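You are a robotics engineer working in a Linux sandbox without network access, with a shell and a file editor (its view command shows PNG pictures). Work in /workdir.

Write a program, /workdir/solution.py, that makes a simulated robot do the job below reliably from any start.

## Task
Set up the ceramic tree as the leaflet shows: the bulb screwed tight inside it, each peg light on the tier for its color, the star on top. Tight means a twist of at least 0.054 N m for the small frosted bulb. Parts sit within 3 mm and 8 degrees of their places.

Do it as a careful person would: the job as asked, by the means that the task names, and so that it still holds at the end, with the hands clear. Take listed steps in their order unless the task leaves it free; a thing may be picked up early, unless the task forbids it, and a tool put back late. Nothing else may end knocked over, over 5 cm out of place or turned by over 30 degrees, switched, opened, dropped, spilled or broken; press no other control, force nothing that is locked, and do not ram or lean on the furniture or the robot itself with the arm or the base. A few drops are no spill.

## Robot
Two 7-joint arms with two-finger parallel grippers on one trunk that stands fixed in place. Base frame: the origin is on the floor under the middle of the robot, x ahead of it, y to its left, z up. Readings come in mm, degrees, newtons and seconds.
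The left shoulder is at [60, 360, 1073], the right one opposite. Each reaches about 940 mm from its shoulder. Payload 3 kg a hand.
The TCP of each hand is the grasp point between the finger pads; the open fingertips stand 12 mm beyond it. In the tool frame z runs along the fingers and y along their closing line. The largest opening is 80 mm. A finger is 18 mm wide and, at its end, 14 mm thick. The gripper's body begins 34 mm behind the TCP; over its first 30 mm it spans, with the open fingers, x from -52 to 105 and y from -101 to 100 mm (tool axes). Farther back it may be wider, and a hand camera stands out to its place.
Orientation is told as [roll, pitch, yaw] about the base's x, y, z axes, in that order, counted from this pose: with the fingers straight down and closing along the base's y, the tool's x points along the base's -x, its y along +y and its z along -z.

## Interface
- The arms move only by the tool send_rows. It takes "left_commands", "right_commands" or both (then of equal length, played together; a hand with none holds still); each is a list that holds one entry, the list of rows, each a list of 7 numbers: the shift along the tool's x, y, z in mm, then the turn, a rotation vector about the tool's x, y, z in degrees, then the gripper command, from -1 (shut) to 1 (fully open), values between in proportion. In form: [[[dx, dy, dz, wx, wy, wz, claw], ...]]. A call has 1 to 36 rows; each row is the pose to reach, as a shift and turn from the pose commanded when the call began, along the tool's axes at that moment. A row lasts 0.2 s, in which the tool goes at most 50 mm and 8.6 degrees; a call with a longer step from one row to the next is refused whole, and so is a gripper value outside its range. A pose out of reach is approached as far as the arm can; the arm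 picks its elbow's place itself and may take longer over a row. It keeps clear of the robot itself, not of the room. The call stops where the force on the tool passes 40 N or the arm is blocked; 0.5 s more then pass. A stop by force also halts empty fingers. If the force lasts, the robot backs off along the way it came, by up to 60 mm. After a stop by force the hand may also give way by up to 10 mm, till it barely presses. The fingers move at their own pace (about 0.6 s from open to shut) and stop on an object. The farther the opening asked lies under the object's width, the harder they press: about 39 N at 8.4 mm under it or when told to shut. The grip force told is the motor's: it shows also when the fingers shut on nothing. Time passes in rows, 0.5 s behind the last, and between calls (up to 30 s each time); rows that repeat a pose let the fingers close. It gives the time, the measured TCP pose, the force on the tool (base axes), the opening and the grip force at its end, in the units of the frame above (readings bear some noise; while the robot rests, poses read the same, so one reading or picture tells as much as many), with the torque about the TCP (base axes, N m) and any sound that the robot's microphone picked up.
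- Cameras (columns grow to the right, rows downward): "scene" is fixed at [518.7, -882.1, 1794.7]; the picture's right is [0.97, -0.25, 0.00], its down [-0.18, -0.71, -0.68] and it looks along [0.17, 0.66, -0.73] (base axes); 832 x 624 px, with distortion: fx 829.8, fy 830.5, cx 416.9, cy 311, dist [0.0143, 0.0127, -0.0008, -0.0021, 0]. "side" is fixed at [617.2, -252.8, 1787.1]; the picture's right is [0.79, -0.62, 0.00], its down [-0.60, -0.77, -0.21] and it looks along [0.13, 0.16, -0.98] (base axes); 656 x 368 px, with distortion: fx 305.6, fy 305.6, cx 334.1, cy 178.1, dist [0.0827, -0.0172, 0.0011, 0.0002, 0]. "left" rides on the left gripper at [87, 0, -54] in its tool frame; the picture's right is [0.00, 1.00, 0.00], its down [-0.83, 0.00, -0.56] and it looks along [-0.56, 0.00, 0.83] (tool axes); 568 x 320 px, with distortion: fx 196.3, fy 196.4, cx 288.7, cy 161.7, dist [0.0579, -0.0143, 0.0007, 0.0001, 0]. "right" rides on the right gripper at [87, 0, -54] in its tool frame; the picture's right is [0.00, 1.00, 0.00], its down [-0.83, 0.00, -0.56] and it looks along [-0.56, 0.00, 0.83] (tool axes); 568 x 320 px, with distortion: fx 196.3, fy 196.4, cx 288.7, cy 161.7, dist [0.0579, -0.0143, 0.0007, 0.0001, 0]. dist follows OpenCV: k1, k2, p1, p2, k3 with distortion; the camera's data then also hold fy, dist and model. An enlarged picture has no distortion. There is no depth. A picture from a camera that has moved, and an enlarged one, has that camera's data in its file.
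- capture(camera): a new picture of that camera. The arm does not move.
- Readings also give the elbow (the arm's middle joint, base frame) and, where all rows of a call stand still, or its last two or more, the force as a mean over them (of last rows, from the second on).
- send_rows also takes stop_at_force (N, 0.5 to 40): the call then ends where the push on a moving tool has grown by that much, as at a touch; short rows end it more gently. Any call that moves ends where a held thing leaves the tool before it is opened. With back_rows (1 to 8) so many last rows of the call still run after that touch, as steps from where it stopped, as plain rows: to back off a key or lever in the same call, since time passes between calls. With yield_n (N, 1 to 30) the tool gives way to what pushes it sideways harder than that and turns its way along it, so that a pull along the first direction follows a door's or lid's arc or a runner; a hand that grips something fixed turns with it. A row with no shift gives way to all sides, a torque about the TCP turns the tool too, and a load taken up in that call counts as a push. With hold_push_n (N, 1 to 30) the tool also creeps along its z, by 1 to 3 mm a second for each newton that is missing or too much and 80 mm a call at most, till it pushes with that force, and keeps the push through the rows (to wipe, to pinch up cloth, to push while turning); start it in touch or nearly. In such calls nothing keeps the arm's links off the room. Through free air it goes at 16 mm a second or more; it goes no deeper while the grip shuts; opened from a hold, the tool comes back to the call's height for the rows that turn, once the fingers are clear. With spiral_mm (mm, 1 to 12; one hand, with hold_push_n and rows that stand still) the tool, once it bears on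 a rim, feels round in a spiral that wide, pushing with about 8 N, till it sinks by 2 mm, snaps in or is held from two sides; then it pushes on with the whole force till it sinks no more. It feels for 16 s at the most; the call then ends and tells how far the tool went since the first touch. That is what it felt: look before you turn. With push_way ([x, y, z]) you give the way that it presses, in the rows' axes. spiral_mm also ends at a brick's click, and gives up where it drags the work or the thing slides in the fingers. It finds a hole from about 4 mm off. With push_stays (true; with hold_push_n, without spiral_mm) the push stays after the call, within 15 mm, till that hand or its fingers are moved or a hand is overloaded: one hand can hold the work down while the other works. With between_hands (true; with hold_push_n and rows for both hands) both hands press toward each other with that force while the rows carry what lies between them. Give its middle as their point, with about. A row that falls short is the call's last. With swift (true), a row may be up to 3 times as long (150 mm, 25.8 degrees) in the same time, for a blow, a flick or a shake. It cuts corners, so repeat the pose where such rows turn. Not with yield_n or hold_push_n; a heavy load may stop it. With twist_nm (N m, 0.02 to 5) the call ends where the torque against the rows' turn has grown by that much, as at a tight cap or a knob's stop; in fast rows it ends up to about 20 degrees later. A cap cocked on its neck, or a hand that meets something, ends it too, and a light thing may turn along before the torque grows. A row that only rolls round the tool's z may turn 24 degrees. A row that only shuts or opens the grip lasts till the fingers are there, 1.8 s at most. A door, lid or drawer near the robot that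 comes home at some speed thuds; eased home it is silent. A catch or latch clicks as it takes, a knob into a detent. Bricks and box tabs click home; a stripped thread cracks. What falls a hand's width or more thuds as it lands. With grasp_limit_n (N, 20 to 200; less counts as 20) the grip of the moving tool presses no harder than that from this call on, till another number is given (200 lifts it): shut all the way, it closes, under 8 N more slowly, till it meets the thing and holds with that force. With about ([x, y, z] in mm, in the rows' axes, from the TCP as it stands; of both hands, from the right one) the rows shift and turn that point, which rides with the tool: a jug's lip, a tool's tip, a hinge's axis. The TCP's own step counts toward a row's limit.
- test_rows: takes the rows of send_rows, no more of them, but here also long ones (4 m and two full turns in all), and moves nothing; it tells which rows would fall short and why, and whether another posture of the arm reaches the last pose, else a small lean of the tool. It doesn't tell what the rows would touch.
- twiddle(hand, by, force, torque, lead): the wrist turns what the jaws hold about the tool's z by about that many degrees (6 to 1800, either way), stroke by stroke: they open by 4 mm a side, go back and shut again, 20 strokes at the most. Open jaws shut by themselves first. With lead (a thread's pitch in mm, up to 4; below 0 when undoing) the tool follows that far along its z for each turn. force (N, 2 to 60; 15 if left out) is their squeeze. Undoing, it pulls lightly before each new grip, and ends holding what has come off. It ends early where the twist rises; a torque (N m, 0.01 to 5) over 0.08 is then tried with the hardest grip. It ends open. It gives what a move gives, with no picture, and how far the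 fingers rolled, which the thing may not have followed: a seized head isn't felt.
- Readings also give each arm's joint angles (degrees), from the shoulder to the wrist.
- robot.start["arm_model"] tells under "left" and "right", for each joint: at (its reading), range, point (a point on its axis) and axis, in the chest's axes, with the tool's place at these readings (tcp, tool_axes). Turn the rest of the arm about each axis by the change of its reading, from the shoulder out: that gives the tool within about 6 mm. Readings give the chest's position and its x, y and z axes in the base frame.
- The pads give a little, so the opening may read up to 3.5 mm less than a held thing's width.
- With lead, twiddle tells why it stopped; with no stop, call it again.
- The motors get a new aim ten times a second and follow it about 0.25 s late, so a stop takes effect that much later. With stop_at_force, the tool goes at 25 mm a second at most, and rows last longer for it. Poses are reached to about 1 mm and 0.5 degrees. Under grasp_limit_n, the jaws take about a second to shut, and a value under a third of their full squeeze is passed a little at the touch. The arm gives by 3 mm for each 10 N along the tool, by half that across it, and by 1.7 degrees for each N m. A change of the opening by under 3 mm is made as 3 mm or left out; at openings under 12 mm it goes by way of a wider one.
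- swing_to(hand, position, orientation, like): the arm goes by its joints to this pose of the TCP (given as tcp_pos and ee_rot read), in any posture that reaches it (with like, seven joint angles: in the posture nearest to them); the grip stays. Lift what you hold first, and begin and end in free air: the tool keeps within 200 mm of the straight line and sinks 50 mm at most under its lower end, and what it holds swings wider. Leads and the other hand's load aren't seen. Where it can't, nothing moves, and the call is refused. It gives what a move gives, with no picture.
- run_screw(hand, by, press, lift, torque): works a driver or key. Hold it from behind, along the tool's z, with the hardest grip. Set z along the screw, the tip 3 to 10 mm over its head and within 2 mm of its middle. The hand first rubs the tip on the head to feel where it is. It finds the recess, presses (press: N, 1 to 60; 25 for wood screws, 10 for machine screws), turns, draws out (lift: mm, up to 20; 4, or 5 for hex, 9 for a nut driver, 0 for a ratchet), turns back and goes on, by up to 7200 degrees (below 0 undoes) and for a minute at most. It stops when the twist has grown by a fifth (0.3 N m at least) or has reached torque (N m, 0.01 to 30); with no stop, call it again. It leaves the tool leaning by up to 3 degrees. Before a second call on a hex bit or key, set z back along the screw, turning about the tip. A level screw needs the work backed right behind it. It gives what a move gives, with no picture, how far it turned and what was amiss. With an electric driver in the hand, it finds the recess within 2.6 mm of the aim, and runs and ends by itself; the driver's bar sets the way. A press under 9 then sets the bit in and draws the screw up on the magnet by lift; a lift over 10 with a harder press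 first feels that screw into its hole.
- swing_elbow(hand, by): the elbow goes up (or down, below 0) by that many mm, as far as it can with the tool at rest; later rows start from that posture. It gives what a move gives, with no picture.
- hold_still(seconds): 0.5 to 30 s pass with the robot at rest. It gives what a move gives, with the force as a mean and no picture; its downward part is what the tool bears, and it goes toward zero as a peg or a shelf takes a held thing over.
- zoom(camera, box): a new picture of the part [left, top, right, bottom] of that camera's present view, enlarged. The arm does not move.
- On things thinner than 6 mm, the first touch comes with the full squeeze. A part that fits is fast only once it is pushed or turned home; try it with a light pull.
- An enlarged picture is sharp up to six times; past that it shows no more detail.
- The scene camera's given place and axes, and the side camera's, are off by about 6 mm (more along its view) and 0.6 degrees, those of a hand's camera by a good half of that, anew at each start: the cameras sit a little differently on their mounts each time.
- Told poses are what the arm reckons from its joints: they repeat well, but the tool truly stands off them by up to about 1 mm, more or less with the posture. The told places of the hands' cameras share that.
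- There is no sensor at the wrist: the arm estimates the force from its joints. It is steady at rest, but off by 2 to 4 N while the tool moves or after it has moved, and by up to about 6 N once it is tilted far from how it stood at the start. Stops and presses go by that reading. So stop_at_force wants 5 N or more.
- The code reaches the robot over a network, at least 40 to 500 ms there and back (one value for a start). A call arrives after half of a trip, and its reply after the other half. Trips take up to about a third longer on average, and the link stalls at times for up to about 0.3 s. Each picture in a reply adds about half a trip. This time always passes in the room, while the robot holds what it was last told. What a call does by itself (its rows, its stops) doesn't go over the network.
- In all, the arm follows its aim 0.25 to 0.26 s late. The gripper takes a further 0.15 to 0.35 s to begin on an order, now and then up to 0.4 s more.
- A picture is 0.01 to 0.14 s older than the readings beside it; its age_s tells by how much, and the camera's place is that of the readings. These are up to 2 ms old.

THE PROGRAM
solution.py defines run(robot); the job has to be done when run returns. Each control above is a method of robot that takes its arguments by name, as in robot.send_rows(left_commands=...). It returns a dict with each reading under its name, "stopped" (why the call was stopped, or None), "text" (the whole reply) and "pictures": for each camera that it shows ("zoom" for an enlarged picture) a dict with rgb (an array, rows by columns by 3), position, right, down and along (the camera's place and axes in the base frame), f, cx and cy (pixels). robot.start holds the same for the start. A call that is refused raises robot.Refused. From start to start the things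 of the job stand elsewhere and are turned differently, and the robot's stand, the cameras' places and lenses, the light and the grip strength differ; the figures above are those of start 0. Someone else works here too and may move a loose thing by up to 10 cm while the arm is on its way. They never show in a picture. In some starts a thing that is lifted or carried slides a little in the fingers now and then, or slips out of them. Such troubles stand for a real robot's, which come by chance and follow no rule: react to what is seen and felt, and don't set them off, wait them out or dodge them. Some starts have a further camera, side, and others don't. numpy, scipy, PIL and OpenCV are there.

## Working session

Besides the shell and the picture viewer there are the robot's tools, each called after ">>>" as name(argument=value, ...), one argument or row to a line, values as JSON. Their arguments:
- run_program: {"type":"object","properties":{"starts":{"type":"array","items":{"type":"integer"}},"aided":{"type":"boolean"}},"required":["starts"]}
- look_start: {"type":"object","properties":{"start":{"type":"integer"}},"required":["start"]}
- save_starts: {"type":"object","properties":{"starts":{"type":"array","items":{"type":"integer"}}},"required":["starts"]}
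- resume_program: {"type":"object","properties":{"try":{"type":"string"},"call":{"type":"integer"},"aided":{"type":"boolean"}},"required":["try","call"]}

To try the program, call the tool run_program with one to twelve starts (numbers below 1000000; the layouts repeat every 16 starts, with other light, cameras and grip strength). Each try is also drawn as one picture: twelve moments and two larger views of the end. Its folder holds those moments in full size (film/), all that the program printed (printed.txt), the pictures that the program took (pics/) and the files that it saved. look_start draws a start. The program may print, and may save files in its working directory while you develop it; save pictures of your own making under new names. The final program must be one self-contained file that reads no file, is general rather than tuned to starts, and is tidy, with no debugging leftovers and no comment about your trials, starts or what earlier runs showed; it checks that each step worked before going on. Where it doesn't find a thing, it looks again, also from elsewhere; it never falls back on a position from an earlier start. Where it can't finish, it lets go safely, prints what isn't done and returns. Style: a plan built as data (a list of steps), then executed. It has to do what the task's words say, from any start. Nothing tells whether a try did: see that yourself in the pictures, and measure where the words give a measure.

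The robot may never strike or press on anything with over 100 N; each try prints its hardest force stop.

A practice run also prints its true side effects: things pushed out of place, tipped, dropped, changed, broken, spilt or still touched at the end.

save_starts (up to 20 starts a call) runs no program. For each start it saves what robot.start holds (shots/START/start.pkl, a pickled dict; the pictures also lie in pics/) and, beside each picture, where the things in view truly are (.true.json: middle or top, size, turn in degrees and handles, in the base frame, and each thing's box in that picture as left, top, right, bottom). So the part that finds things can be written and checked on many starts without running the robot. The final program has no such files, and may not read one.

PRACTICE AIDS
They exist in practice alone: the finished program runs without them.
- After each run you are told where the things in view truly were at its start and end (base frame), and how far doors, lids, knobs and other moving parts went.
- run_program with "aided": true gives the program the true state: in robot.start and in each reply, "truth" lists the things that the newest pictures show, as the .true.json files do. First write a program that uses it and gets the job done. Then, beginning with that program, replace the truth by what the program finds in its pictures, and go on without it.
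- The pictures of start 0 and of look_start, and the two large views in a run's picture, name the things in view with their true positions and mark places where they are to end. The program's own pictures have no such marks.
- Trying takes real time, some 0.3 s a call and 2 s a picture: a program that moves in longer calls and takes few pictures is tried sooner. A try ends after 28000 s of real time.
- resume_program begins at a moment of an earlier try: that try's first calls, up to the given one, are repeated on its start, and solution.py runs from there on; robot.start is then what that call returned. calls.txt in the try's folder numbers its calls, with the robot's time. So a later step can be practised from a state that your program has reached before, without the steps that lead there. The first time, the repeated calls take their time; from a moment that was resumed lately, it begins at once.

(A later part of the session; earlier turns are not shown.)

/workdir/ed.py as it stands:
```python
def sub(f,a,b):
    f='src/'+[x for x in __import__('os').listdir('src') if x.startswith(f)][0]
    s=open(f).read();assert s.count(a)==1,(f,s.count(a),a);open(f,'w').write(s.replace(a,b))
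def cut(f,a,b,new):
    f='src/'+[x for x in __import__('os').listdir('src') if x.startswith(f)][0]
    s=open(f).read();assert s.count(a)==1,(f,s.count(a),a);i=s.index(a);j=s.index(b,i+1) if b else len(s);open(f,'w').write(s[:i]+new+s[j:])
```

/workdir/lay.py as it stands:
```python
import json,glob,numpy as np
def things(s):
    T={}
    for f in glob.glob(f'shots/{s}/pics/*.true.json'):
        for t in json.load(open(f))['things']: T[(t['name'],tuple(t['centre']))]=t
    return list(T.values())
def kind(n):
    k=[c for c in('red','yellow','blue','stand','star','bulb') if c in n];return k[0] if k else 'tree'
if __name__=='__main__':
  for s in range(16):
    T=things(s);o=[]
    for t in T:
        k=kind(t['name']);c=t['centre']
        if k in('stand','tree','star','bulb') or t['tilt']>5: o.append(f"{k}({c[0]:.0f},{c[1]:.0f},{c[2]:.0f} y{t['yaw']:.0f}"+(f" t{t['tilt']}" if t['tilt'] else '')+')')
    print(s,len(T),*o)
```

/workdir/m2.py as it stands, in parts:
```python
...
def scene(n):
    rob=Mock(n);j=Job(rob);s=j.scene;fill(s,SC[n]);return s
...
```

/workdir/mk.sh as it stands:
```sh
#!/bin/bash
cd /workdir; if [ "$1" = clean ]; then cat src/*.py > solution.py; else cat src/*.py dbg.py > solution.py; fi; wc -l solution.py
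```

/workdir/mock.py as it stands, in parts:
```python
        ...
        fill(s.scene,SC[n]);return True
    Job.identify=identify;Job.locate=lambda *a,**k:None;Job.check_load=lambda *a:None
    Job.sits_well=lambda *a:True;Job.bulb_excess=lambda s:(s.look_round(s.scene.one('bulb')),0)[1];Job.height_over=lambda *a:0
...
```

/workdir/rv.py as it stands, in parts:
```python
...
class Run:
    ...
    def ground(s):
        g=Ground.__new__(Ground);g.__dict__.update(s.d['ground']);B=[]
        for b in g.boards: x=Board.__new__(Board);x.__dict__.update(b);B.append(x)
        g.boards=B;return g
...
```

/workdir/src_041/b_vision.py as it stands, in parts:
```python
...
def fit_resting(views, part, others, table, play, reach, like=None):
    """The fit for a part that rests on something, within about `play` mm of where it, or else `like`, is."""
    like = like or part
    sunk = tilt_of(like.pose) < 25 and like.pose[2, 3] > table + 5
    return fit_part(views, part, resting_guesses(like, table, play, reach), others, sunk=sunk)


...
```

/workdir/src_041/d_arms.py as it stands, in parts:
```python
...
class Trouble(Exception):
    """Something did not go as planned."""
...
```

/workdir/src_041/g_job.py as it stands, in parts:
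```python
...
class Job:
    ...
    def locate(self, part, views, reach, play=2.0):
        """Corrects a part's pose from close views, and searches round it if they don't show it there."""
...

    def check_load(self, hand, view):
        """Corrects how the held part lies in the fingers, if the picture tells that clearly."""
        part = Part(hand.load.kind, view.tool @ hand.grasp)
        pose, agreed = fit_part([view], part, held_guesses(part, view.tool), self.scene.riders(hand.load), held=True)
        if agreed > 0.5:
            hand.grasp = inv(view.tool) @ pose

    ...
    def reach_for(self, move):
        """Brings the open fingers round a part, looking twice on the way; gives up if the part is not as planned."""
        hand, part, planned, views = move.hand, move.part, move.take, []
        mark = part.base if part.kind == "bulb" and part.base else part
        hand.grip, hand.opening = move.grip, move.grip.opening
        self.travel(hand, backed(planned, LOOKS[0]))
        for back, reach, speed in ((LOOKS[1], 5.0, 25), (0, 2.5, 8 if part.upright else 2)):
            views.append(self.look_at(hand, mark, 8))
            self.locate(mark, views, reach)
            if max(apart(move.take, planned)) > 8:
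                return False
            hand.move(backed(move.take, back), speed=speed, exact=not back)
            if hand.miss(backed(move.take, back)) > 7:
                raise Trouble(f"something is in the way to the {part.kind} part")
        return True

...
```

```bash
cd /workdir && cat > x3.py <<'EOF'
from ed import *
sub('g','''    def check_load(self, hand, view):
''','''    def stayed(self, part, view):
        """Whether this picture by itself shows the part where it is thought to be."""
        return fit_resting([view], part, self.scene.parts, self.scene.ground.height, 2.0, 2.5)[1] > 0.3

    def check_load(self, hand, view):
''')
sub('g','''            self.locate(mark, views, reach)
            if max(apart''','''            self.locate(mark, views, reach)
            if len(views) > 1 and not self.stayed(mark, views[-1]):
                raise Trouble(f"the {mark.kind} part has been moved")
            if max(apart''')
EOF
python3 x3.py && sed -i 's/Job.locate=lambda \*a,\*\*k:None;/Job.locate=lambda *a,**k:None;Job.stayed=lambda *a:True;/' mock.py && diff -r src src_041; cat dbg.py | head -120
```

```text
diff -r src/g_job.py src_041/g_job.py
139,142d138
<     def stayed(self, part, view):
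<         """Whether this picture by itself shows the part where it is thought to be."""
<         return fit_resting([view], part, self.scene.parts, self.scene.ground.height, 2.0, 2.5)[1] > 0.3
< 
221,222d216
<             if len(views) > 1 and not self.stayed(mark, views[-1]):
<                 raise Trouble(f"the {mark.kind} part has been moved")


# ======== debugging harness
import pickle, time, traceback
np.set_printoptions(precision=1, suppress=True, linewidth=200)
_F = open("dbg.txt", "w"); _V = []; _S = dict(calls=0, truth=[], job=None, t0=time.time(), clock=0)
def _p(*a):
    print(f"[{_S['calls']:4d} {_S['clock']:6.1f}]", *a, file=_F); _F.flush()
def _kind(n):
    k = [c for c in ('red', 'yellow', 'blue', 'stand', 'star', 'bulb') if c in n]; return k[0] if k else 'tree'
_H = {'stand': 24, 'tree': 98.5, 'star': 29.5, 'bulb': 26.5}
def _err(kind, pose):
    c = carry(pose, _H.get(kind, 19.5) * UP)
    T = [t for t in _S['truth'] if _kind(t['name']) == kind]
    if not T: return ''
    t = min(T, key=lambda t: norm(c - t['centre']))
    return f"ERR {c - t['centre']} tilt {tilt_of(pose):.1f}/{t['tilt']}" + (f" yaw {yaw_of(pose):.1f}/{t['yaw']}" if kind in ('tree', 'star', 'stand') else '')
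_W = {}
def _watch(T):
    j = _S['job']
    for name in {t['name'] for t in T}:
        new = [np.array(t['centre'], float) for t in T if t['name'] == name]; old = _W.setdefault(name, []); n = COUNTS.get(_kind(name), 1)
        for c in new:
            if not any(norm(c - o) < 2.5 for o in old):
                gone = [k for k, o in enumerate(old) if not any(norm(o - x) < 2.5 for x in new)]
                if len(old) < n or not gone: old.append(c); continue
                k = min(gone, key=lambda k: norm(old[k] - c)); d = min(norm(c - place_of(h.tool)) for h in j.hands)
                if not any(h.load and (h.load.kind == _kind(name) or h.load.kind in BIG_PARTS) for h in j.hands) and norm(c - old[k]) > 4: _p('  WORLD', name, old[k], '->', c, 'tcp dist %.0f' % d)
                old[k] = c
_G = {}
def _slide(T):
    for h in _S['job'].hands:
        L = [t for t in T if h.load and _kind(t['name']) == h.load.kind]
        if not L:
            if not h.load: _G.pop(h.name, None)
            continue
        c = carry(h.tool @ h.grasp, _H.get(h.load.kind, 19.5) * UP); t = min(L, key=lambda t: norm(c - t['centre']))
        if norm(c - t['centre']) > 25: continue
        loc = carry(inv(h.tool), t['centre']); old = _G.get(h.name)
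        if old and old[0] is h.source and norm(loc - old[1]) > 2.5: _p('  SLIDE', h.load.kind, 'tool axes', loc - old[1], 'base', h.tool[:3, :3] @ (loc - old[1]), 'tilt', t['tilt'])
        _G[h.name] = (h.source, loc)
_call = Hand.call
def call(self, control, **a):
    _S['calls'] += 1
    r = _call(self, control, **a)
    _S['clock'] = r.get('clock', _S['clock'])
    if r.get('truth'): _S['truth'] = r['truth']; _watch(r['truth']); _slide(r['truth'])
    if control not in ('zoom', 'test_rows'):
        o = {k: v for k, v in a.items() if not k.endswith('commands')}
        _p('    ', control, self.name[0], place_of(self.tool), orientation_of(self.tool), 'w', self.width, 'F', self.reading('contact_force'), 'Tz', self.reading('ft_torque')[2], 'J', self.reading('joint angles').round().astype(int), 'E', self.reading('elbow').round().astype(int), o or '', r.get('stopped') or '', [l for l in r['text'].split('\n') if 'sound' in l or 'heard' in l] or '')
    if control == 'twiddle': _p({k: v for k, v in r.items() if not k.startswith(('left', 'right', 'chest', 'text', 'truth'))})
    if control == 'test_rows' and any('short' in k for k in r): _p('   test_rows', r['text'][:300])
    return r
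Hand.call = call
_zoom = Hand.zoom
def zoom(self, box):
    v = _zoom(self, box); v.n = _S['calls']; j = _S['job']; P = j.scene.parts
    _V.append(dict(n=v.n, hand=self.name, camera=v.camera, tool=v.tool, gain=self.gain, opening=v.opening, load=v.load, truth=_S['truth'], grasp=self.grasp if self.load else None,
                   held=P.index(self.load) if self.load in P else None, parts=[(p.kind, p.pose, P.index(p.base) if p.base else None) for p in P]))
    return v
Hand.zoom = zoom
_fit = fit_part
def fit_part(views, part, *a, **k):
    pose, q = _fit(views, part, *a, **k)
    who = [f.name for f in traceback.extract_stack(limit=4)[:-1] if f.name != 'fit_resting'][-1]
    if not who.startswith('search'):
        d = inv(part.pose) @ pose
        _p('  fit', who, part.kind, [v.n for v in views], 'q %.2f' % q, 'moved', Part(part.kind, pose).middle - part.middle, 'turn', Rotation.from_matrix(pose[:3, :3] @ part.pose[:3, :3].T).as_rotvec(degrees=True), _err(part.kind, pose))
    return pose, q
_pick = Job.reach_for
def pick(self, m):
    T = m.take; G = m.goal @ m.grip.tool
    _p('MOVE', m.hand.name, m.part.kind, 'seat' if m.base else 'park', 'up' if m.part.upright else 'lying', place_of(T), orientation_of(T), '->', place_of(G), orientation_of(G), 'cost %.2f' % m.cost, 'skew', m.grip.skew, 'w', m.grip.width)
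    r = _pick(self, m)
    if not r: _p('REPLAN')
    return r
Job.reach_for = pick
_move = Hand.move
def move(self, *stops, **k):
    _move(self, *stops, **k)
    if self.miss(stops[-1]) > 1.0: _p('      miss', place_of(self.tool) - place_of(stops[-1]))
Hand.move = move
def _logged(name):
    f = getattr(Job, name)
    def g(*a):
        r = f(*a[1:]) if name == 'tighten' else f(*a); _p('  ', name.upper(), '%.3f' % r); return r
    setattr(Job, name, g)
_logged('height_over'); _logged('tighten'); _logged('bulb_excess')
_id = Job.identify
def identify(self, views):
    t = time.time(); r = _id(self, views)
    _p('IDENTIFY', r, len(self.scene.parts), 'table', self.scene.ground and self.scene.ground.height, '%.0fs' % (time.time() - t))
    g = self.scene.ground
    if g: _p('      boards', [(place_of(b.pose)[:2], round(yaw_of(b.pose)), b.half) for b in g.boards])
    if r and 'first' not in _S: _S['first'] = ([(p.kind, p.pose) for p in self.scene.parts], {**g.__dict__, 'boards': [dict(b.__dict__) for b in g.boards]})
    for p in self.scene.parts: _p('     ', p.kind, p.middle, 'tilt %.0f' % tilt_of(p.pose), 'on ' + p.base.kind if p.base else '')
    return r
Job.identify = identify
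_rec = Job.recover
def recover(self):
    _p('TROUBLE', ' | '.join(f'{f.name}:{f.lineno}' for f in traceback.extract_tb(__import__('sys').exc_info()[2])), __import__('sys').exc_info()[1]); _rec(self)
Job.recover = recover
_init = Job.__init__
def init(self, robot):
    _S['job'] = self; _init(self, robot)
Job.__init__ = init
_run = run
def run(robot):
    try: _run(robot)
    except Exception: _p(traceback.format_exc()); print(traceback.format_exc()[-900:])
    finally:
        j = _S['job']; g = j.scene.ground
        pickle.dump(dict(views=_V, ground=g and {**g.__dict__, 'boards': [b.__dict__ for b in g.boards]}, first=_S.get('first'), mounts={h.name: (h.mount, h.mount) for h in j.hands}), open('dbg.pkl', 'wb'))
        _p('END real %.0fs cpu %.0fs' % (time.time() - _S['t0'], time.process_time()))
```

```bash
cd /workdir && ./mk.sh && (OMP_NUM_THREADS=1 timeout 500 python3 mock.py 0,1,2,3,4,5,6,7 2>&1 | tail -12); ./mk.sh clean && python3 -c "
import ast,re
s=open('solution.py').read();ast.parse(s)
print(max(len(l) for l in s.splitlines()), s.count('print('), 'open(' in s, 'truth' in s)"
```

```text
2481 solution.py
The tree is set up.
2 OK site [750.1  90.  750.3] t10 calls 293 rows 2766 Rbulb~2.8 Ryell~2.2 Lstan~1.1 Lbulb>2.3 Ltree>0.0 Rred>0.8 Rred>0.5 Lred>1.9 Ltree>0.3 Rred>0.3 Rred>0.4 Ryell>1.0 Lyell>0.3 Ryell>1.3 Ltree>0.2 Ryell>2.1 Rblue>0.6 Lblue>0.5 Ltree>0.2 Rblue>1.4 Lstar>0.4
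The tree is set up.
3 OK site [700.1 110.  751.5] t19 calls 289 rows 2707 Ryell~0.1 Rbulb~5.2 Lstan~0.4 Rbulb>1.6 Ltree>0.0 Rred>0.4 Rred>1.1 Rred>0.8 Lred>0.7 Ltree>0.2 Rred>0.3 Ryell>0.5 Ryell>0.3 Lyell>1.9 Ltree>0.1 Lyell>1.6 Rblue>0.7 Lblue>0.7 Ltree>0.1 Rblue>1.2 Lstar>0.1
The tree is set up.
4 OK site [669.9  20.  750.4] t11 calls 302 rows 3000 Lbulb~2.9 Rred~0.8 Rred~5.3 Rstan~0.9 Lbulb>1.7 Ltree>0.0 Rred>0.7 Rred>0.5 Rred>0.7 Ltree>0.4 Rred>0.3 Rred>0.5 Ryell>0.9 Ryell>1.4 Ryell>1.8 Ltree>0.2 Ryell>0.3 Lblue>0.6 Rblue>0.5 Ltree>0.2 Rblue>1.3 Lstar>0.0
The tree is set up.
5 OK site [769.9 110.  751.5] t22 calls 300 rows 2923 Rred~3.4 Rred~2.2 Lbulb~5.9 Lstan~0.2 Rbulb>1.4 Ltree>0.2 Rred>0.4 Lred>1.3 Lred>0.4 Ltree>0.9 Rred>0.3 Rred>0.4 Ryell>0.6 Lyell>1.8 Lyell>1.9 Ltree>0.6 Ryell>0.3 Lblue>0.7 Rblue>2.6 Ltree>0.5 Lblue>1.5 Lstar>0.4
The tree is set up.
6 OK site [740.   30.  751.5] t9 calls 291 rows 2715 Rblue~0.1 Lbulb~2.8 Lstan~0.7 Lbulb>1.4 Ltree>0.3 Rred>0.6 Lred>0.4 Rred>1.3 Ltree>0.9 Lred>0.6 Rred>0.3 Ryell>0.4 Ryell>0.3 Ltree>1.1 Ryell>1.1 Ryell>1.3 Rblue>0.7 Ltree>1.3 Rblue>1.3 Rblue>1.0 Lstar>0.3
The tree is set up.
7 OK site [729.9  80.  750.4] t6 calls 268 rows 2464 Lbulb~2.1 Lstan~0.4 Lbulb>1.2 Ltree>0.0 Rred>0.6 Rred>0.5 Lred>1.2 Lred>1.1 Ltree>0.1 Rred>0.3 Lyell>0.4 Ryell>1.1 Ryell>1.3 Ltree>0.2 Ryell>0.5 Lblue>0.7 Rblue>1.4 Lblue>1.5 Lstar>0.2
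2367 solution.py
120 2 False False
```

>>> run_program(
  starts=[6016,6017,6018,6019,6020,6021,6022,6023,6024,6025,6026,6027],
)

```text
start 6016: the program ran to its end; ended at 1412 s after 626 calls; force stops 0; side effects: none; picture: runs/042_start6016/film.png
truly, at the start (base frame, mm): white tree stand middle [854.0, 13.0, 774.0], turned 37.0 degrees; green ceramic tree middle [774.0, 255.0, 857.0], turned -95.0 degrees; red peg light middle [592.0, -281.0, 769.0], turned 43.0 degrees; red peg light middle [748.0, -351.0, 769.0], turned -145.0 degrees; red peg light middle [851.0, -75.0, 756.0], turned -147.0 degrees; red peg light middle [719.0, -204.0, 780.0], turned 178.0 degrees; red peg light middle [840.0, -322.0, 769.0], turned 21.0 degrees; yellow peg light middle [587.0, -190.0, 769.0], turned 150.0 degrees; yellow peg light middle [769.0, -206.0, 780.0], turned 178.0 degrees; yellow peg light middle [681.0, -65.0, 769.0], turned -172.0 degrees; yellow peg light middle [717.0, -254.0, 780.0], turned 178.0 degrees; blue peg light middle [661.0, -21.0, 769.0], turned 113.0 degrees; blue peg light middle [573.0, -105.0, 756.0], turned -122.0 degrees; blue peg light middle [767.0, -256.0, 780.0], turned 178.0 degrees; gold tree star middle [622.0, 222.0, 791.0], turned -95.0 degrees; small frosted bulb middle [637.0, 363.0, 770.0], turned 170.0 degrees
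truly, at the end (base frame, mm): white tree stand middle [669.0, 51.0, 774.0], turned -106.0 degrees; green ceramic tree middle [667.0, 52.0, 882.0], turned -75.0 degrees; red peg light middle [741.0, 25.0, 830.0], turned 91.0 degrees; red peg light middle [593.0, 31.0, 830.0], turned -146.0 degrees; red peg light middle [717.0, 113.0, 830.0], turned -99.0 degrees; red peg light middle [665.0, -26.0, 830.0], turned -135.0 degrees; red peg light middle [625.0, 117.0, 830.0], turned -117.0 degrees; yellow peg light middle [719.0, 23.0, 876.0], turned -7.0 degrees; yellow peg light middle [618.0, 81.0, 876.0], turned 29.0 degrees; yellow peg light middle [697.0, 102.0, 876.0], turned 8.0 degrees; yellow peg light middle [640.0, 2.0, 876.0], turned -152.0 degrees; blue peg light middle [678.0, 90.0, 920.0], turned 24.0 degrees; blue peg light middle [696.0, 25.0, 920.0], turned -34.0 degrees; blue peg light middle [631.0, 41.0, 920.0], turned 134.0 degrees; gold tree star middle [668.0, 52.0, 999.0], turned -75.0 degrees; small frosted bulb middle [669.0, 51.0, 811.0], turned -153.0 degrees
Could not set the stand within reach: the bulb part is not where it was.
Could not look closely at the parts that lie: the bulb part is not where it was.
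Could not set the yellow pegs into their tier: the yellow part slipped out of the fingers.
The tree is set up.

start 6017: the program ran to its end; ended at 908 s after 461 calls; force stops 0; side effects: none; picture: runs/042_start6017/film.png
truly, at the start (base frame, mm): white tree stand middle [822.0, -43.0, 774.0], turned -84.0 degrees; green ceramic tree middle [735.0, 166.0, 857.0], turned 4.0 degrees; red peg light middle [617.0, -314.0, 769.0], turned -92.0 degrees; red peg light middle [649.0, -37.0, 769.0], turned -86.0 degrees; red peg light middle [571.0, -127.0, 769.0], turned 128.0 degrees; red peg light middle [725.0, -220.0, 780.0], turned 180.0 degrees; red peg light middle [741.0, -367.0, 769.0], turned -122.0 degrees; yellow peg light middle [617.0, -218.0, 769.0], turned -130.0 degrees; yellow peg light middle [775.0, -220.0, 780.0], turned 180.0 degrees; yellow peg light middle [836.0, -315.0, 769.0], turned 54.0 degrees; yellow peg light middle [725.0, -270.0, 780.0], turned 180.0 degrees; blue peg light middle [644.0, -8.0, 769.0], turned 164.0 degrees; blue peg light middle [658.0, -91.0, 769.0], turned 94.0 degrees; blue peg light middle [775.0, -270.0, 780.0], turned 180.0 degrees; gold tree star middle [601.0, 177.0, 791.0], turned -92.0 degrees; small frosted bulb middle [612.0, 344.0, 762.0], turned 52.0 degrees
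truly, at the end (base frame, mm): white tree stand middle [639.0, 20.0, 774.0], turned -106.0 degrees; green ceramic tree middle [638.0, 21.0, 882.0], turned -166.0 degrees; red peg light middle [705.0, 61.0, 830.0], turned 45.0 degrees; red peg light middle [609.0, -52.0, 830.0], turned -132.0 degrees; red peg light middle [620.0, 96.0, 830.0], turned -25.0 degrees; red peg light middle [561.0, 26.0, 830.0], turned 76.0 degrees; red peg light middle [698.0, -30.0, 830.0], turned 2.0 degrees; yellow peg light middle [668.0, 70.0, 876.0], turned 146.0 degrees; yellow peg light middle [608.0, -29.0, 876.0], turned 149.0 degrees; yellow peg light middle [688.0, -10.0, 876.0], turned 114.0 degrees; yellow peg light middle [589.0, 50.0, 876.0], turned 104.0 degrees; blue peg light middle [629.0, 58.0, 920.0], turned 102.0 degrees; blue peg light middle [610.0, -6.0, 920.0], turned 62.0 degrees; blue peg light middle [676.0, 9.0, 920.0], turned -157.0 degrees; gold tree star middle [639.0, 20.0, 999.0], turned -166.0 degrees; small frosted bulb middle [639.0, 20.0, 811.0], turned -169.0 degrees
The tree is set up.

start 6018: the program ran to its end; ended at 1064 s after 498 calls; force stops 0; side effects: none; picture: runs/042_start6018/film.png
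truly, at the start (base frame, mm): white tree stand middle [873.0, 47.0, 774.0], turned -17.0 degrees; green ceramic tree middle [745.0, 286.0, 857.0], turned -78.0 degrees; red peg light middle [836.0, -261.0, 769.0], turned 83.0 degrees; red peg light middle [764.0, -17.0, 769.0], turned -102.0 degrees; red peg light middle [577.0, -229.0, 769.0], turned 66.0 degrees; red peg light middle [746.0, -168.0, 780.0], turned -179.0 degrees; red peg light middle [616.0, 2.0, 769.0], turned -13.0 degrees; yellow peg light middle [616.0, -153.0, 769.0], turned 53.0 degrees; yellow peg light middle [796.0, -167.0, 780.0], turned -179.0 degrees; yellow peg light middle [663.0, -55.0, 756.0], turned 6.0 degrees; yellow peg light middle [747.0, -218.0, 780.0], turned -179.0 degrees; blue peg light middle [598.0, -82.0, 769.0], turned 178.0 degrees; blue peg light middle [600.0, 117.0, 769.0], turned -108.0 degrees; blue peg light middle [797.0, -217.0, 780.0], turned -179.0 degrees; gold tree star middle [627.0, 239.0, 791.0], turned -84.0 degrees; small frosted bulb middle [569.0, 188.0, 761.0], turned -118.0 degrees
truly, at the end (base frame, mm): white tree stand middle [752.0, 94.0, 774.0], turned 7.0 degrees; green ceramic tree middle [754.0, 94.0, 882.0], turned 96.0 degrees; red peg light middle [695.0, 41.0, 830.0], turned 67.0 degrees; red peg light middle [768.0, 170.0, 830.0], turned 95.0 degrees; red peg light middle [684.0, 132.0, 830.0], turned 127.0 degrees; red peg light middle [785.0, 23.0, 830.0], turned -21.0 degrees; red peg light middle [830.0, 103.0, 830.0], turned -173.0 degrees; yellow peg light middle [717.0, 49.0, 876.0], turned 166.0 degrees; yellow peg light middle [798.0, 58.0, 876.0], turned -75.0 degrees; yellow peg light middle [788.0, 139.0,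 876.0], turned -124.0 degrees; yellow peg light middle [707.0, 130.0, 876.0], turned 81.0 degrees; blue peg light middle [791.0, 98.0, 920.0], turned 79.0 degrees; blue peg light middle [729.0, 125.0, 920.0], turned 153.0 degrees; blue peg light middle [737.0, 58.0, 920.0], turned -157.0 degrees; gold tree star middle [753.0, 94.0, 999.0], turned -84.0 degrees; small frosted bulb middle [752.0, 94.0, 811.0], turned 169.0 degrees
Could not set the stand within reach: the yellow part slipped out of the fingers.
The tree is set up.

start 6019: the program ran to its end; ended at 880 s after 476 calls; force stops 0; side effects: none; picture: runs/042_start6019/film.png
truly, at the start (base frame, mm): white tree stand middle [848.0, 74.0, 774.0], turned -133.0 degrees; green ceramic tree middle [782.0, 289.0, 857.0], turned -102.0 degrees; red peg light middle [647.0, -208.0, 769.0], turned 59.0 degrees; red peg light middle [819.0, -268.0, 769.0], turned 103.0 degrees; red peg light middle [656.0, 4.0, 769.0], turned -15.0 degrees; red peg light middle [725.0, -120.0, 780.0], turned 180.0 degrees; red peg light middle [645.0, -256.0, 769.0], turned -9.0 degrees; yellow peg light middle [719.0, 99.0, 769.0], turned 109.0 degrees; yellow peg light middle [775.0, -120.0, 780.0], turned 180.0 degrees; yellow peg light middle [562.0, 82.0, 769.0], turned 164.0 degrees; yellow peg light middle [725.0, -170.0, 780.0], turned 180.0 degrees; blue peg light middle [577.0, -110.0, 769.0], turned 147.0 degrees; blue peg light middle [603.0, 21.0, 769.0], turned -71.0 degrees; blue peg light middle [775.0, -170.0, 780.0], turned 180.0 degrees; gold tree star middle [619.0, 281.0, 791.0], turned -89.0 degrees; small frosted bulb middle [616.0, 197.0, 761.0], turned -66.0 degrees
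truly, at the end (base frame, mm): white tree stand middle [716.0, 107.0, 774.0], turned 147.0 degrees; green ceramic tree middle [718.0, 107.0, 882.0], turned 118.0 degrees; red peg light middle [786.0, 143.0, 830.0], turned -155.0 degrees; red peg light middle [682.0, 36.0, 830.0], turned 98.0 degrees; red peg light middle [703.0, 183.0, 830.0], turned -156.0 degrees; red peg light middle [640.0, 118.0, 830.0], turned 69.0 degrees; red peg light middle [773.0, 52.0, 830.0], turned -175.0 degrees; yellow peg light middle [699.0, 51.0, 876.0], turned 91.0 degrees; yellow peg light middle [734.0, 162.0, 876.0], turned 89.0 degrees; yellow peg light middle [661.0, 124.0, 876.0], turned 139.0 degrees; yellow peg light middle [772.0, 90.0, 876.0], turned 43.0 degrees; blue peg light middle [751.0, 125.0, 920.0], turned 69.0 degrees; blue peg light middle [684.0, 127.0, 920.0], turned -163.0 degrees; blue peg light middle [715.0, 68.0, 920.0], turned -167.0 degrees; gold tree star middle [717.0, 106.0, 999.0], turned -63.0 degrees; small frosted bulb middle [716.0, 107.0, 811.0], turned -127.0 degrees
The tree is set up.

start 6020: the program ran to its end; ended at 910 s after 469 calls; force stops 0; side effects: none; picture: runs/042_start6020/film.png
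truly, at the start (base frame, mm): white tree stand middle [859.0, -18.0, 774.0], turned 38.0 degrees; green ceramic tree middle [750.0, 213.0, 857.0], turned -96.0 degrees; red peg light middle [559.0, 12.0, 769.0], turned -152.0 degrees; red peg light middle [809.0, -326.0, 769.0], turned -18.0 degrees; red peg light middle [927.0, -136.0, 769.0], turned -62.0 degrees; red peg light middle [725.0, -220.0, 780.0], turned 180.0 degrees; red peg light middle [754.0, -368.0, 769.0], turned 53.0 degrees; yellow peg light middle [740.0, -64.0, 769.0], turned -132.0 degrees; yellow peg light middle [775.0, -220.0, 780.0], turned 180.0 degrees; yellow peg light middle [783.0, -365.0, 769.0], turned 122.0 degrees; yellow peg light middle [725.0, -270.0, 780.0], turned 180.0 degrees; blue peg light middle [621.0, -225.0, 769.0], turned -63.0 degrees; blue peg light middle [599.0, -266.0, 769.0], turned 178.0 degrees; blue peg light middle [775.0, -270.0, 780.0], turned 180.0 degrees; gold tree star middle [597.0, 183.0, 791.0], turned -96.0 degrees; small frosted bulb middle [559.0, 317.0, 761.0], turned -135.0 degrees
truly, at the end (base frame, mm): white tree stand middle [672.0, 16.0, 774.0], turned 66.0 degrees; green ceramic tree middle [671.0, 16.0, 882.0], turned -84.0 degrees; red peg light middle [595.0, 7.0, 830.0], turned -119.0 degrees; red peg light middle [657.0, -60.0, 830.0], turned -22.0 degrees; red peg light middle [730.0, 68.0, 830.0], turned -133.0 degrees; red peg light middle [740.0, -23.0, 830.0], turned -125.0 degrees; red peg light middle [641.0, 87.0, 830.0], turned -66.0 degrees; yellow peg light middle [709.0, 61.0, 876.0], turned -18.0 degrees; yellow peg light middle [718.0, -20.0, 876.0], turned -25.0 degrees; yellow peg light middle [636.0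, -29.0, 876.0], turned 91.0 degrees; yellow peg light middle [628.0, 53.0, 876.0], turned 35.0 degrees; blue peg light middle [634.0, 12.0, 920.0], turned -118.0 degrees; blue peg light middle [688.0, 52.0, 920.0], turned 123.0 degrees; blue peg light middle [695.0, -15.0, 920.0], turned 174.0 degrees; gold tree star middle [673.0, 16.0, 999.0], turned -84.0 degrees; small frosted bulb middle [672.0, 16.0, 811.0], turned 153.0 degrees
The tree is set up.

start 6021: the program ran to its end; ended at 1153 s after 522 calls; force stops 0; side effects: none; picture: runs/042_start6021/film.png
truly, at the start (base frame, mm): white tree stand middle [820.0, 116.0, 774.0], turned 165.0 degrees; green ceramic tree middle [781.0, 360.0, 857.0], turned 3.0 degrees; red peg light middle [872.0, -47.0, 769.0], turned -28.0 degrees; red peg light middle [886.0, -77.0, 769.0], turned 19.0 degrees; red peg light middle [614.0, -217.0, 769.0], turned 109.0 degrees; red peg light middle [725.0, -120.0, 780.0], turned 180.0 degrees; red peg light middle [623.0, 143.0, 769.0], turned 80.0 degrees; yellow peg light middle [667.0, 69.0, 769.0], turned -135.0 degrees; yellow peg light middle [775.0, -120.0, 780.0], turned 180.0 degrees; yellow peg light middle [580.0, -113.0, 769.0], turned -132.0 degrees; yellow peg light middle [725.0, -170.0, 780.0], turned 180.0 degrees; blue peg light middle [692.0, -223.0, 769.0], turned -127.0 degrees; blue peg light middle [620.0, 76.0, 769.0], turned 33.0 degrees; blue peg light middle [775.0, -170.0, 780.0], turned 180.0 degrees; gold tree star middle [668.0, 319.0, 791.0], turned -86.0 degrees; small frosted bulb middle [769.0, 240.0, 761.0], turned 45.0 degrees
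truly, at the end (base frame, mm): white tree stand middle [772.0, 113.0, 774.0], turned 129.0 degrees; green ceramic tree middle [772.0, 113.0, 882.0], turned -171.0 degrees; red peg light middle [695.0, 125.0, 830.0], turned 31.0 degrees; red peg light middle [736.0, 43.0, 830.0], turned -23.0 degrees; red peg light middle [827.0, 56.0, 830.0], turned -63.0 degrees; red peg light middle [760.0, 189.0, 830.0], turned 39.0 degrees; red peg light middle [842.0, 147.0, 830.0], turned -72.0 degrees; yellow peg light middle [725.0, 146.0, 876.0], turned 174.0 degrees; yellow peg light middle [738.0, 65.0, 876.0], turned 156.0 degrees; yellow peg light middle [819.0, 78.0, 876.0], turned -78.0 degrees; yellow peg light middle [806.0, 159.0, 876.0], turned 49.0 degrees; blue peg light middle [766.0, 150.0, 920.0], turned -148.0 degrees; blue peg light middle [741.0, 88.0, 920.0], turned 56.0 degrees; blue peg light middle [808.0, 98.0, 920.0], turned -110.0 degrees; gold tree star middle [772.0, 112.0, 999.0], turned 9.0 degrees; small frosted bulb middle [772.0, 113.0, 811.0], turned -84.0 degrees
Could not set the yellow pegs into their tier: the yellow part slipped out of the fingers.
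The tree is set up.

start 6022: the program ran to its end; ended at 944 s after 493 calls; force stops 0; side effects: none; picture: runs/042_start6022/film.png
truly, at the start (base frame, mm): white tree stand middle [849.0, 17.0, 774.0], turned -70.0 degrees; green ceramic tree middle [778.0, 242.0, 857.0], turned -87.0 degrees; red peg light middle [632.0, -313.0, 769.0], turned -105.0 degrees; red peg light middle [759.0, -93.0, 769.0], turned 140.0 degrees; red peg light middle [624.0, -212.0, 769.0], turned -135.0 degrees; red peg light middle [725.0, -220.0, 780.0], turned 180.0 degrees; red peg light middle [630.0, 76.0, 769.0], turned 151.0 degrees; yellow peg light middle [623.0, -91.0, 769.0], turned 144.0 degrees; yellow peg light middle [775.0, -220.0, 780.0], turned 180.0 degrees; yellow peg light middle [710.0, -76.0, 769.0], turned 58.0 degrees; yellow peg light middle [725.0, -270.0, 780.0], turned 180.0 degrees; blue peg light middle [735.0, 93.0, 769.0], turned -127.0 degrees; blue peg light middle [819.0, -324.0, 769.0], turned -49.0 degrees; blue peg light middle [775.0, -270.0, 780.0], turned 180.0 degrees; gold tree star middle [631.0, 190.0, 791.0], turned -87.0 degrees; small frosted bulb middle [571.0, 323.0, 761.0], turned -174.0 degrees
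truly, at the end (base frame, mm): white tree stand middle [743.0, 35.0, 774.0], turned -105.0 degrees; green ceramic tree middle [743.0, 35.0, 882.0], turned -105.0 degrees; red peg light middle [818.0, 63.0, 830.0], turned 7.0 degrees; red peg light middle [702.0, -31.0, 830.0], turned 152.0 degrees; red peg light middle [794.0, -26.0, 830.0], turned 16.0 degrees; red peg light middle [669.0, 54.0, 830.0], turned -165.0 degrees; red peg light middle [740.0, 112.0, 830.0], turned 138.0 degrees; yellow peg light middle [695.0, 5.0, 876.0], turned -171.0 degrees; yellow peg light middle [795.0, 63.0, 876.0], turned -73.0 degrees; yellow peg light middle [774.0, -16.0, 876.0], turned 147.0 degrees; yellow peg light middle [715.0, 84.0, 876.0], turned 48.0 degrees; blue peg light middle [772.0, 62.0, 920.0], turned 113.0 degrees; blue peg light middle [707.0, 45.0, 920.0], turned -124.0 degrees; blue peg light middle [755.0, -3.0, 920.0], turned 131.0 degrees; gold tree star middle [745.0, 34.0, 999.0], turned -105.0 degrees; small frosted bulb middle [743.0, 35.0, 811.0], turned -101.0 degrees
The tree is set up.

start 6023: the program ran to its end; ended at 1011 s after 463 calls; force stops 0; side effects: none; picture: runs/042_start6023/film.png
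truly, at the start (base frame, mm): white tree stand middle [862.0, 96.0, 774.0], turned -39.0 degrees; green ceramic tree middle [782.0, 361.0, 857.0], turned -46.0 degrees; red peg light middle [590.0, 137.0, 769.0], turned -94.0 degrees; red peg light middle [627.0, -213.0, 769.0], turned -98.0 degrees; red peg light middle [679.0, -16.0, 769.0], turned 18.0 degrees; red peg light middle [725.0, -120.0, 780.0], turned 180.0 degrees; red peg light middle [793.0, -253.0, 769.0], turned -158.0 degrees; yellow peg light middle [618.0, -159.0, 769.0], turned 0.0 degrees; yellow peg light middle [775.0, -120.0, 780.0], turned 180.0 degrees; yellow peg light middle [632.0, 145.0, 769.0], turned 14.0 degrees; yellow peg light middle [725.0, -170.0, 780.0], turned 180.0 degrees; blue peg light middle [584.0, -203.0, 769.0], turned 71.0 degrees; blue peg light middle [562.0, 107.0, 769.0], turned 24.0 degrees; blue peg light middle [775.0, -170.0, 780.0], turned 180.0 degrees; gold tree star middle [627.0, 320.0, 791.0], turned -99.0 degrees; small frosted bulb middle [707.0, 73.0, 761.0], turned 98.0 degrees
truly, at the end (base frame, mm): white tree stand middle [733.0, 86.0, 774.0], turned -119.0 degrees; green ceramic tree middle [734.0, 88.0, 882.0], turned 150.0 degrees; red peg light middle [810.0, 72.0, 830.0], turned 128.0 degrees; red peg light middle [743.0, 10.0, 830.0], turned 35.0 degrees; red peg light middle [772.0, 155.0, 830.0], turned -147.0 degrees; red peg light middle [681.0, 145.0, 830.0], turned 36.0 degrees; red peg light middle [663.0, 55.0, 830.0], turned 160.0 degrees; yellow peg light middle [749.0, 32.0, 876.0], turned 16.0 degrees; yellow peg light middle [678.0, 72.0, 876.0], turned 121.0 degrees; yellow peg light middle [789.0, 103.0, 876.0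], turned -75.0 degrees; yellow peg light middle [718.0, 143.0, 876.0], turned 136.0 degrees; blue peg light middle [753.0, 121.0, 920.0], turned 63.0 degrees; blue peg light middle [695.0, 87.0, 920.0], turned 10.0 degrees; blue peg light middle [753.0, 54.0, 920.0], turned -153.0 degrees; gold tree star middle [734.0, 87.0, 999.0], turned -30.0 degrees; small frosted bulb middle [733.0, 86.0, 811.0], turned 88.0 degrees
The tree is set up.

start 6024: the program ran to its end; ended at 888 s after 484 calls; force stops 0; side effects: none; picture: runs/042_start6024/film.png
truly, at the start (base frame, mm): white tree stand middle [856.0, -1.0, 774.0], turned 4.0 degrees; green ceramic tree middle [775.0, 211.0, 857.0], turned -96.0 degrees; red peg light middle [614.0, -68.0, 769.0], turned 115.0 degrees; red peg light middle [768.0, -98.0, 769.0], turned 8.0 degrees; red peg light middle [640.0, -153.0, 769.0], turned -114.0 degrees; red peg light middle [730.0, -214.0, 780.0], turned -180.0 degrees; red peg light middle [726.0, -72.0, 769.0], turned 53.0 degrees; yellow peg light middle [580.0, -290.0, 769.0], turned -95.0 degrees; yellow peg light middle [780.0, -213.0, 780.0], turned -180.0 degrees; yellow peg light middle [647.0, -306.0, 769.0], turned -95.0 degrees; yellow peg light middle [730.0, -264.0, 780.0], turned -180.0 degrees; blue peg light middle [552.0, -117.0, 769.0], turned 53.0 degrees; blue peg light middle [651.0, 22.0, 769.0], turned -177.0 degrees; blue peg light middle [780.0, -263.0, 780.0], turned -180.0 degrees; gold tree star middle [622.0, 181.0, 791.0], turned -96.0 degrees; small frosted bulb middle [649.0, 127.0, 770.0], turned 15.0 degrees
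truly, at the end (base frame, mm): white tree stand middle [706.0, -3.0, 774.0], turned -1.0 degrees; green ceramic tree middle [706.0, -3.0, 882.0], turned 149.0 degrees; red peg light middle [654.0, 55.0, 830.0], turned 43.0 degrees; red peg light middle [634.0, -34.0, 830.0], turned -83.0 degrees; red peg light middle [781.0, -21.0, 830.0], turned 67.0 degrees; red peg light middle [712.0, -81.0, 830.0], turned 171.0 degrees; red peg light middle [745.0, 63.0, 830.0], turned -24.0 degrees; yellow peg light middle [761.0, 10.0, 876.0], turned 177.0 degrees; yellow peg light middle [649.0, -18.0, 876.0], turned 163.0 degrees; yellow peg light middle [692.0, 52.0, 876.0], turned 129.0 degrees; yellow peg light middle [719.0, -60.0, 876.0], turned 165.0 degrees; blue peg light middle [666.0, -3.0, 920.0], turned -38.0 degrees; blue peg light middle [726.0, 30.0, 920.0], turned 107.0 degrees; blue peg light middle [724.0, -38.0, 920.0], turned -165.0 degrees; gold tree star middle [705.0, -3.0, 999.0], turned -31.0 degrees; small frosted bulb middle [706.0, -3.0, 811.0], turned 78.0 degrees
The tree is set up.

start 6025: the program ran to its end; ended at 951 s after 519 calls; force stops 0; side effects: none; picture: runs/042_start6025/film.png
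truly, at the start (base frame, mm): white tree stand middle [865.0, -87.0, 774.0], turned -93.0 degrees; green ceramic tree middle [781.0, 161.0, 857.0], turned 84.0 degrees; red peg light middle [746.0, -202.0, 769.0], turned -140.0 degrees; red peg light middle [758.0, -204.0, 756.0], turned -13.0 degrees; red peg light middle [623.0, -375.0, 769.0], turned 60.0 degrees; red peg light middle [725.0, -320.0, 780.0], turned 180.0 degrees; red peg light middle [610.0, -201.0, 769.0], turned 60.0 degrees; yellow peg light middle [682.0, -54.0, 769.0], turned 110.0 degrees; yellow peg light middle [775.0, -320.0, 780.0], turned 180.0 degrees; yellow peg light middle [644.0, -118.0, 769.0], turned -42.0 degrees; yellow peg light middle [725.0, -370.0, 780.0], turned 180.0 degrees; blue peg light middle [760.0, -20.0, 769.0], turned 69.0 degrees; blue peg light middle [558.0, -156.0, 769.0], turned -35.0 degrees; blue peg light middle [775.0, -370.0, 780.0], turned 180.0 degrees; gold tree star middle [664.0, 131.0, 791.0], turned -97.0 degrees; small frosted bulb middle [685.0, 346.0, 761.0], turned -108.0 degrees
truly, at the end (base frame, mm): white tree stand middle [631.0, -10.0, 774.0], turned -70.0 degrees; green ceramic tree middle [629.0, -8.0, 882.0], turned -160.0 degrees; red peg light middle [691.0, 39.0, 830.0], turned 70.0 degrees; red peg light middle [552.0, -12.0, 830.0], turned -146.0 degrees; red peg light middle [608.0, -84.0, 830.0], turned -63.0 degrees; red peg light middle [694.0, -53.0, 830.0], turned -167.0 degrees; yellow peg light middle [654.0, 43.0, 876.0], turned -11.0 degrees; yellow peg light middle [605.0, -62.0, 876.0], turned -153.0 degrees; yellow peg light middle [577.0, 15.0, 876.0], turned -156.0 degrees; yellow peg light middle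 [683.0, -34.0, 876.0], turned -130.0 degrees; blue peg light middle [617.0, 27.0, 920.0], turned 90.0 degrees; blue peg light middle [605.0, -39.0, 920.0], turned -75.0 degrees; blue peg light middle [668.0, -16.0, 920.0], turned -149.0 degrees; gold tree star middle [630.0, -9.0, 999.0], turned -160.0 degrees; small frosted bulb middle [631.0, -10.0, 811.0], turned 144.0 degrees; peg light board middle [749.0, -320.0, 761.0], turned -90.0 degrees
The tree is set up.

start 6026: the program ran to its end; ended at 966 s after 485 calls; force stops 0; side effects: none; picture: runs/042_start6026/film.png
truly, at the start (base frame, mm): white tree stand middle [842.0, 88.0, 774.0], turned -177.0 degrees; green ceramic tree middle [758.0, 373.0, 857.0], turned -69.0 degrees; red peg light middle [619.0, 33.0, 769.0], turned 11.0 degrees; red peg light middle [584.0, -206.0, 769.0], turned -72.0 degrees; red peg light middle [607.0, -1.0, 769.0], turned 115.0 degrees; red peg light middle [715.0, -113.0, 780.0], turned 178.0 degrees; red peg light middle [565.0, 141.0, 769.0], turned 4.0 degrees; yellow peg light middle [622.0, -243.0, 769.0], turned 26.0 degrees; yellow peg light middle [765.0, -115.0, 780.0], turned 178.0 degrees; yellow peg light middle [679.0, 93.0, 769.0], turned -157.0 degrees; yellow peg light middle [713.0, -163.0, 780.0], turned 178.0 degrees; blue peg light middle [713.0, 35.0, 769.0], turned -58.0 degrees; blue peg light middle [565.0, 27.0, 769.0], turned 67.0 degrees; blue peg light middle [763.0, -165.0, 780.0], turned 178.0 degrees; gold tree star middle [680.0, 259.0, 791.0], turned -68.0 degrees; small frosted bulb middle [590.0, 361.0, 762.0], turned -164.0 degrees
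truly, at the end (base frame, mm): white tree stand middle [723.0, 86.0, 774.0], turned 135.0 degrees; green ceramic tree middle [725.0, 88.0, 882.0], turned 136.0 degrees; red peg light middle [688.0, 156.0, 830.0], turned -109.0 degrees; red peg light middle [647.0, 74.0, 830.0], turned -168.0 degrees; red peg light middle [779.0, 143.0, 830.0], turned -82.0 degrees; red peg light middle [713.0, 10.0, 830.0], turned 155.0 degrees; red peg light middle [794.0, 53.0, 830.0], turned -114.0 degrees; yellow peg light middle [782.0, 88.0, 876.0], turned -64.0 degrees; yellow peg light middle [725.0, 29.0, 876.0], turned 164.0 degrees; yellow peg light middle [666.0, 86.0, 876.0], turned 159.0 degrees; yellow peg light middle [724.0, 145.0, 876.0], turned 117.0 degrees; blue peg light middle [751.0, 115.0, 920.0], turned -87.0 degrees; blue peg light middle [687.0, 96.0, 920.0], turned -22.0 degrees; blue peg light middle [735.0, 50.0, 920.0], turned -160.0 degrees; gold tree star middle [724.0, 87.0, 999.0], turned -44.0 degrees; small frosted bulb middle [723.0, 86.0, 811.0], turned 42.0 degrees
The tree is set up.

start 6027: the program ran to its end; ended at 853 s after 459 calls; force stops 0; side effects: none; picture: runs/042_start6027/film.png
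truly, at the start (base frame, mm): white tree stand middle [858.0, 59.0, 774.0], turned -91.0 degrees; green ceramic tree middle [772.0, 293.0, 857.0], turned -84.0 degrees; red peg light middle [734.0, -13.0, 769.0], turned 104.0 degrees; red peg light middle [627.0, -258.0, 769.0], turned -110.0 degrees; red peg light middle [679.0, -61.0, 769.0], turned 155.0 degrees; red peg light middle [725.0, -170.0, 780.0], turned 180.0 degrees; red peg light middle [570.0, 55.0, 769.0], turned -96.0 degrees; yellow peg light middle [822.0, -287.0, 769.0], turned -120.0 degrees; yellow peg light middle [775.0, -170.0, 780.0], turned 180.0 degrees; yellow peg light middle [718.0, -67.0, 769.0], turned -4.0 degrees; yellow peg light middle [725.0, -220.0, 780.0], turned 180.0 degrees; blue peg light middle [763.0, -37.0, 769.0], turned 38.0 degrees; blue peg light middle [804.0, -57.0, 769.0], turned 129.0 degrees; blue peg light middle [775.0, -220.0, 780.0], turned 180.0 degrees; gold tree star middle [628.0, 233.0, 791.0], turned -84.0 degrees; small frosted bulb middle [703.0, 96.0, 761.0], turned -50.0 degrees
truly, at the end (base frame, mm): white tree stand middle [771.0, 93.0, 774.0], turned -139.0 degrees; green ceramic tree middle [769.0, 94.0, 882.0], turned -111.0 degrees; red peg light middle [722.0, 32.0, 830.0], turned 112.0 degrees; red peg light middle [813.0, 28.0, 830.0], turned 36.0 degrees; red peg light middle [697.0, 121.0, 830.0], turned 163.0 degrees; red peg light middle [845.0, 114.0, 830.0], turned -55.0 degrees; red peg light middle [774.0, 171.0, 830.0], turned -85.0 degrees; yellow peg light middle [746.0, 146.0, 876.0], turned 114.0 degrees; yellow peg light middle [794.0, 41.0, 876.0], turned -52.0 degrees; yellow peg light middle [823.0, 117.0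, 876.0], turned 142.0 degrees; yellow peg light middle [717.0, 69.0, 876.0], turned -117.0 degrees; blue peg light middle [800.0, 118.0, 920.0], turned -148.0 degrees; blue peg light middle [734.0, 107.0, 920.0], turned 55.0 degrees; blue peg light middle [776.0, 55.0, 920.0], turned -178.0 degrees; gold tree star middle [770.0, 93.0, 999.0], turned -110.0 degrees; small frosted bulb middle [771.0, 93.0, 811.0], turned 149.0 degrees
The tree is set up.
```

```bash
cd /workdir && cp solution.py tmp/sol_042_clean.py && cat t86.py | head -40; ls runs/042_start6025 runs/042_start6025/film; ls runs/042_start6025/pics | tail -12
```

```text
import glob,os,sys,json
import numpy as np
from PIL import Image,ImageDraw
def pics(r):
    F=sorted(glob.glob(f'runs/{r}/pics/*_zoom.png'),key=lambda f:int(os.path.basename(f).split('_')[0]))
    return [(f,json.load(open(f[:-3]+'json'))) for f in F]
def sheet(F,cols=4,S=.65):
    I=[Image.open(f).convert('RGB') for f in F];I=[i.resize((int(i.width*S),int(i.height*S)),Image.LANCZOS) for i in I]
    w,h=max(i.width for i in I),max(i.height for i in I);M=Image.new('RGB',(w*cols,h*-(-len(I)//cols)))
    for k,(i,f) in enumerate(zip(I,F)): ImageDraw.Draw(i).text((3,3),f.split('start')[1][:4]+' '+os.path.basename(f)[:3],fill=(255,255,0));M.paste(i,(k%cols*w,k//cols*h))
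    M.save('tmp/m.png')
def before_surveys(r,n=4):
    P=pics(r);out=[];high=[j['position'][2]>1120 and abs(j['position'][0]-513)<4 and abs(j['position'][1]-330)<5 for f,j in P]
    for k in range(8,len(P)):
        if high[k]: out+= [f for f,j in P[k-n:k]]
    return out
if __name__=='__main__':
    F=sum((before_surveys(r) for r in sys.argv[1:]),[]);print(F);sheet(F)
runs/042_start6025:
calls.txt
film
film.png
pics
printed.txt
solution.py

runs/042_start6025/film:
00_0s.png
01_34s.png
02_63s.png
03_101s.png
04_151s.png
05_193s.png
06_273s.png
07_397s.png
08_550s.png
09_760s.png
10_845s.png
11_951s.png
555_zoom.json
555_zoom.png
559_zoom.json
559_zoom.png
561_zoom.json
561_zoom.png
563_zoom.json
563_zoom.png
567_zoom.json
567_zoom.png
569_zoom.json
569_zoom.png
```

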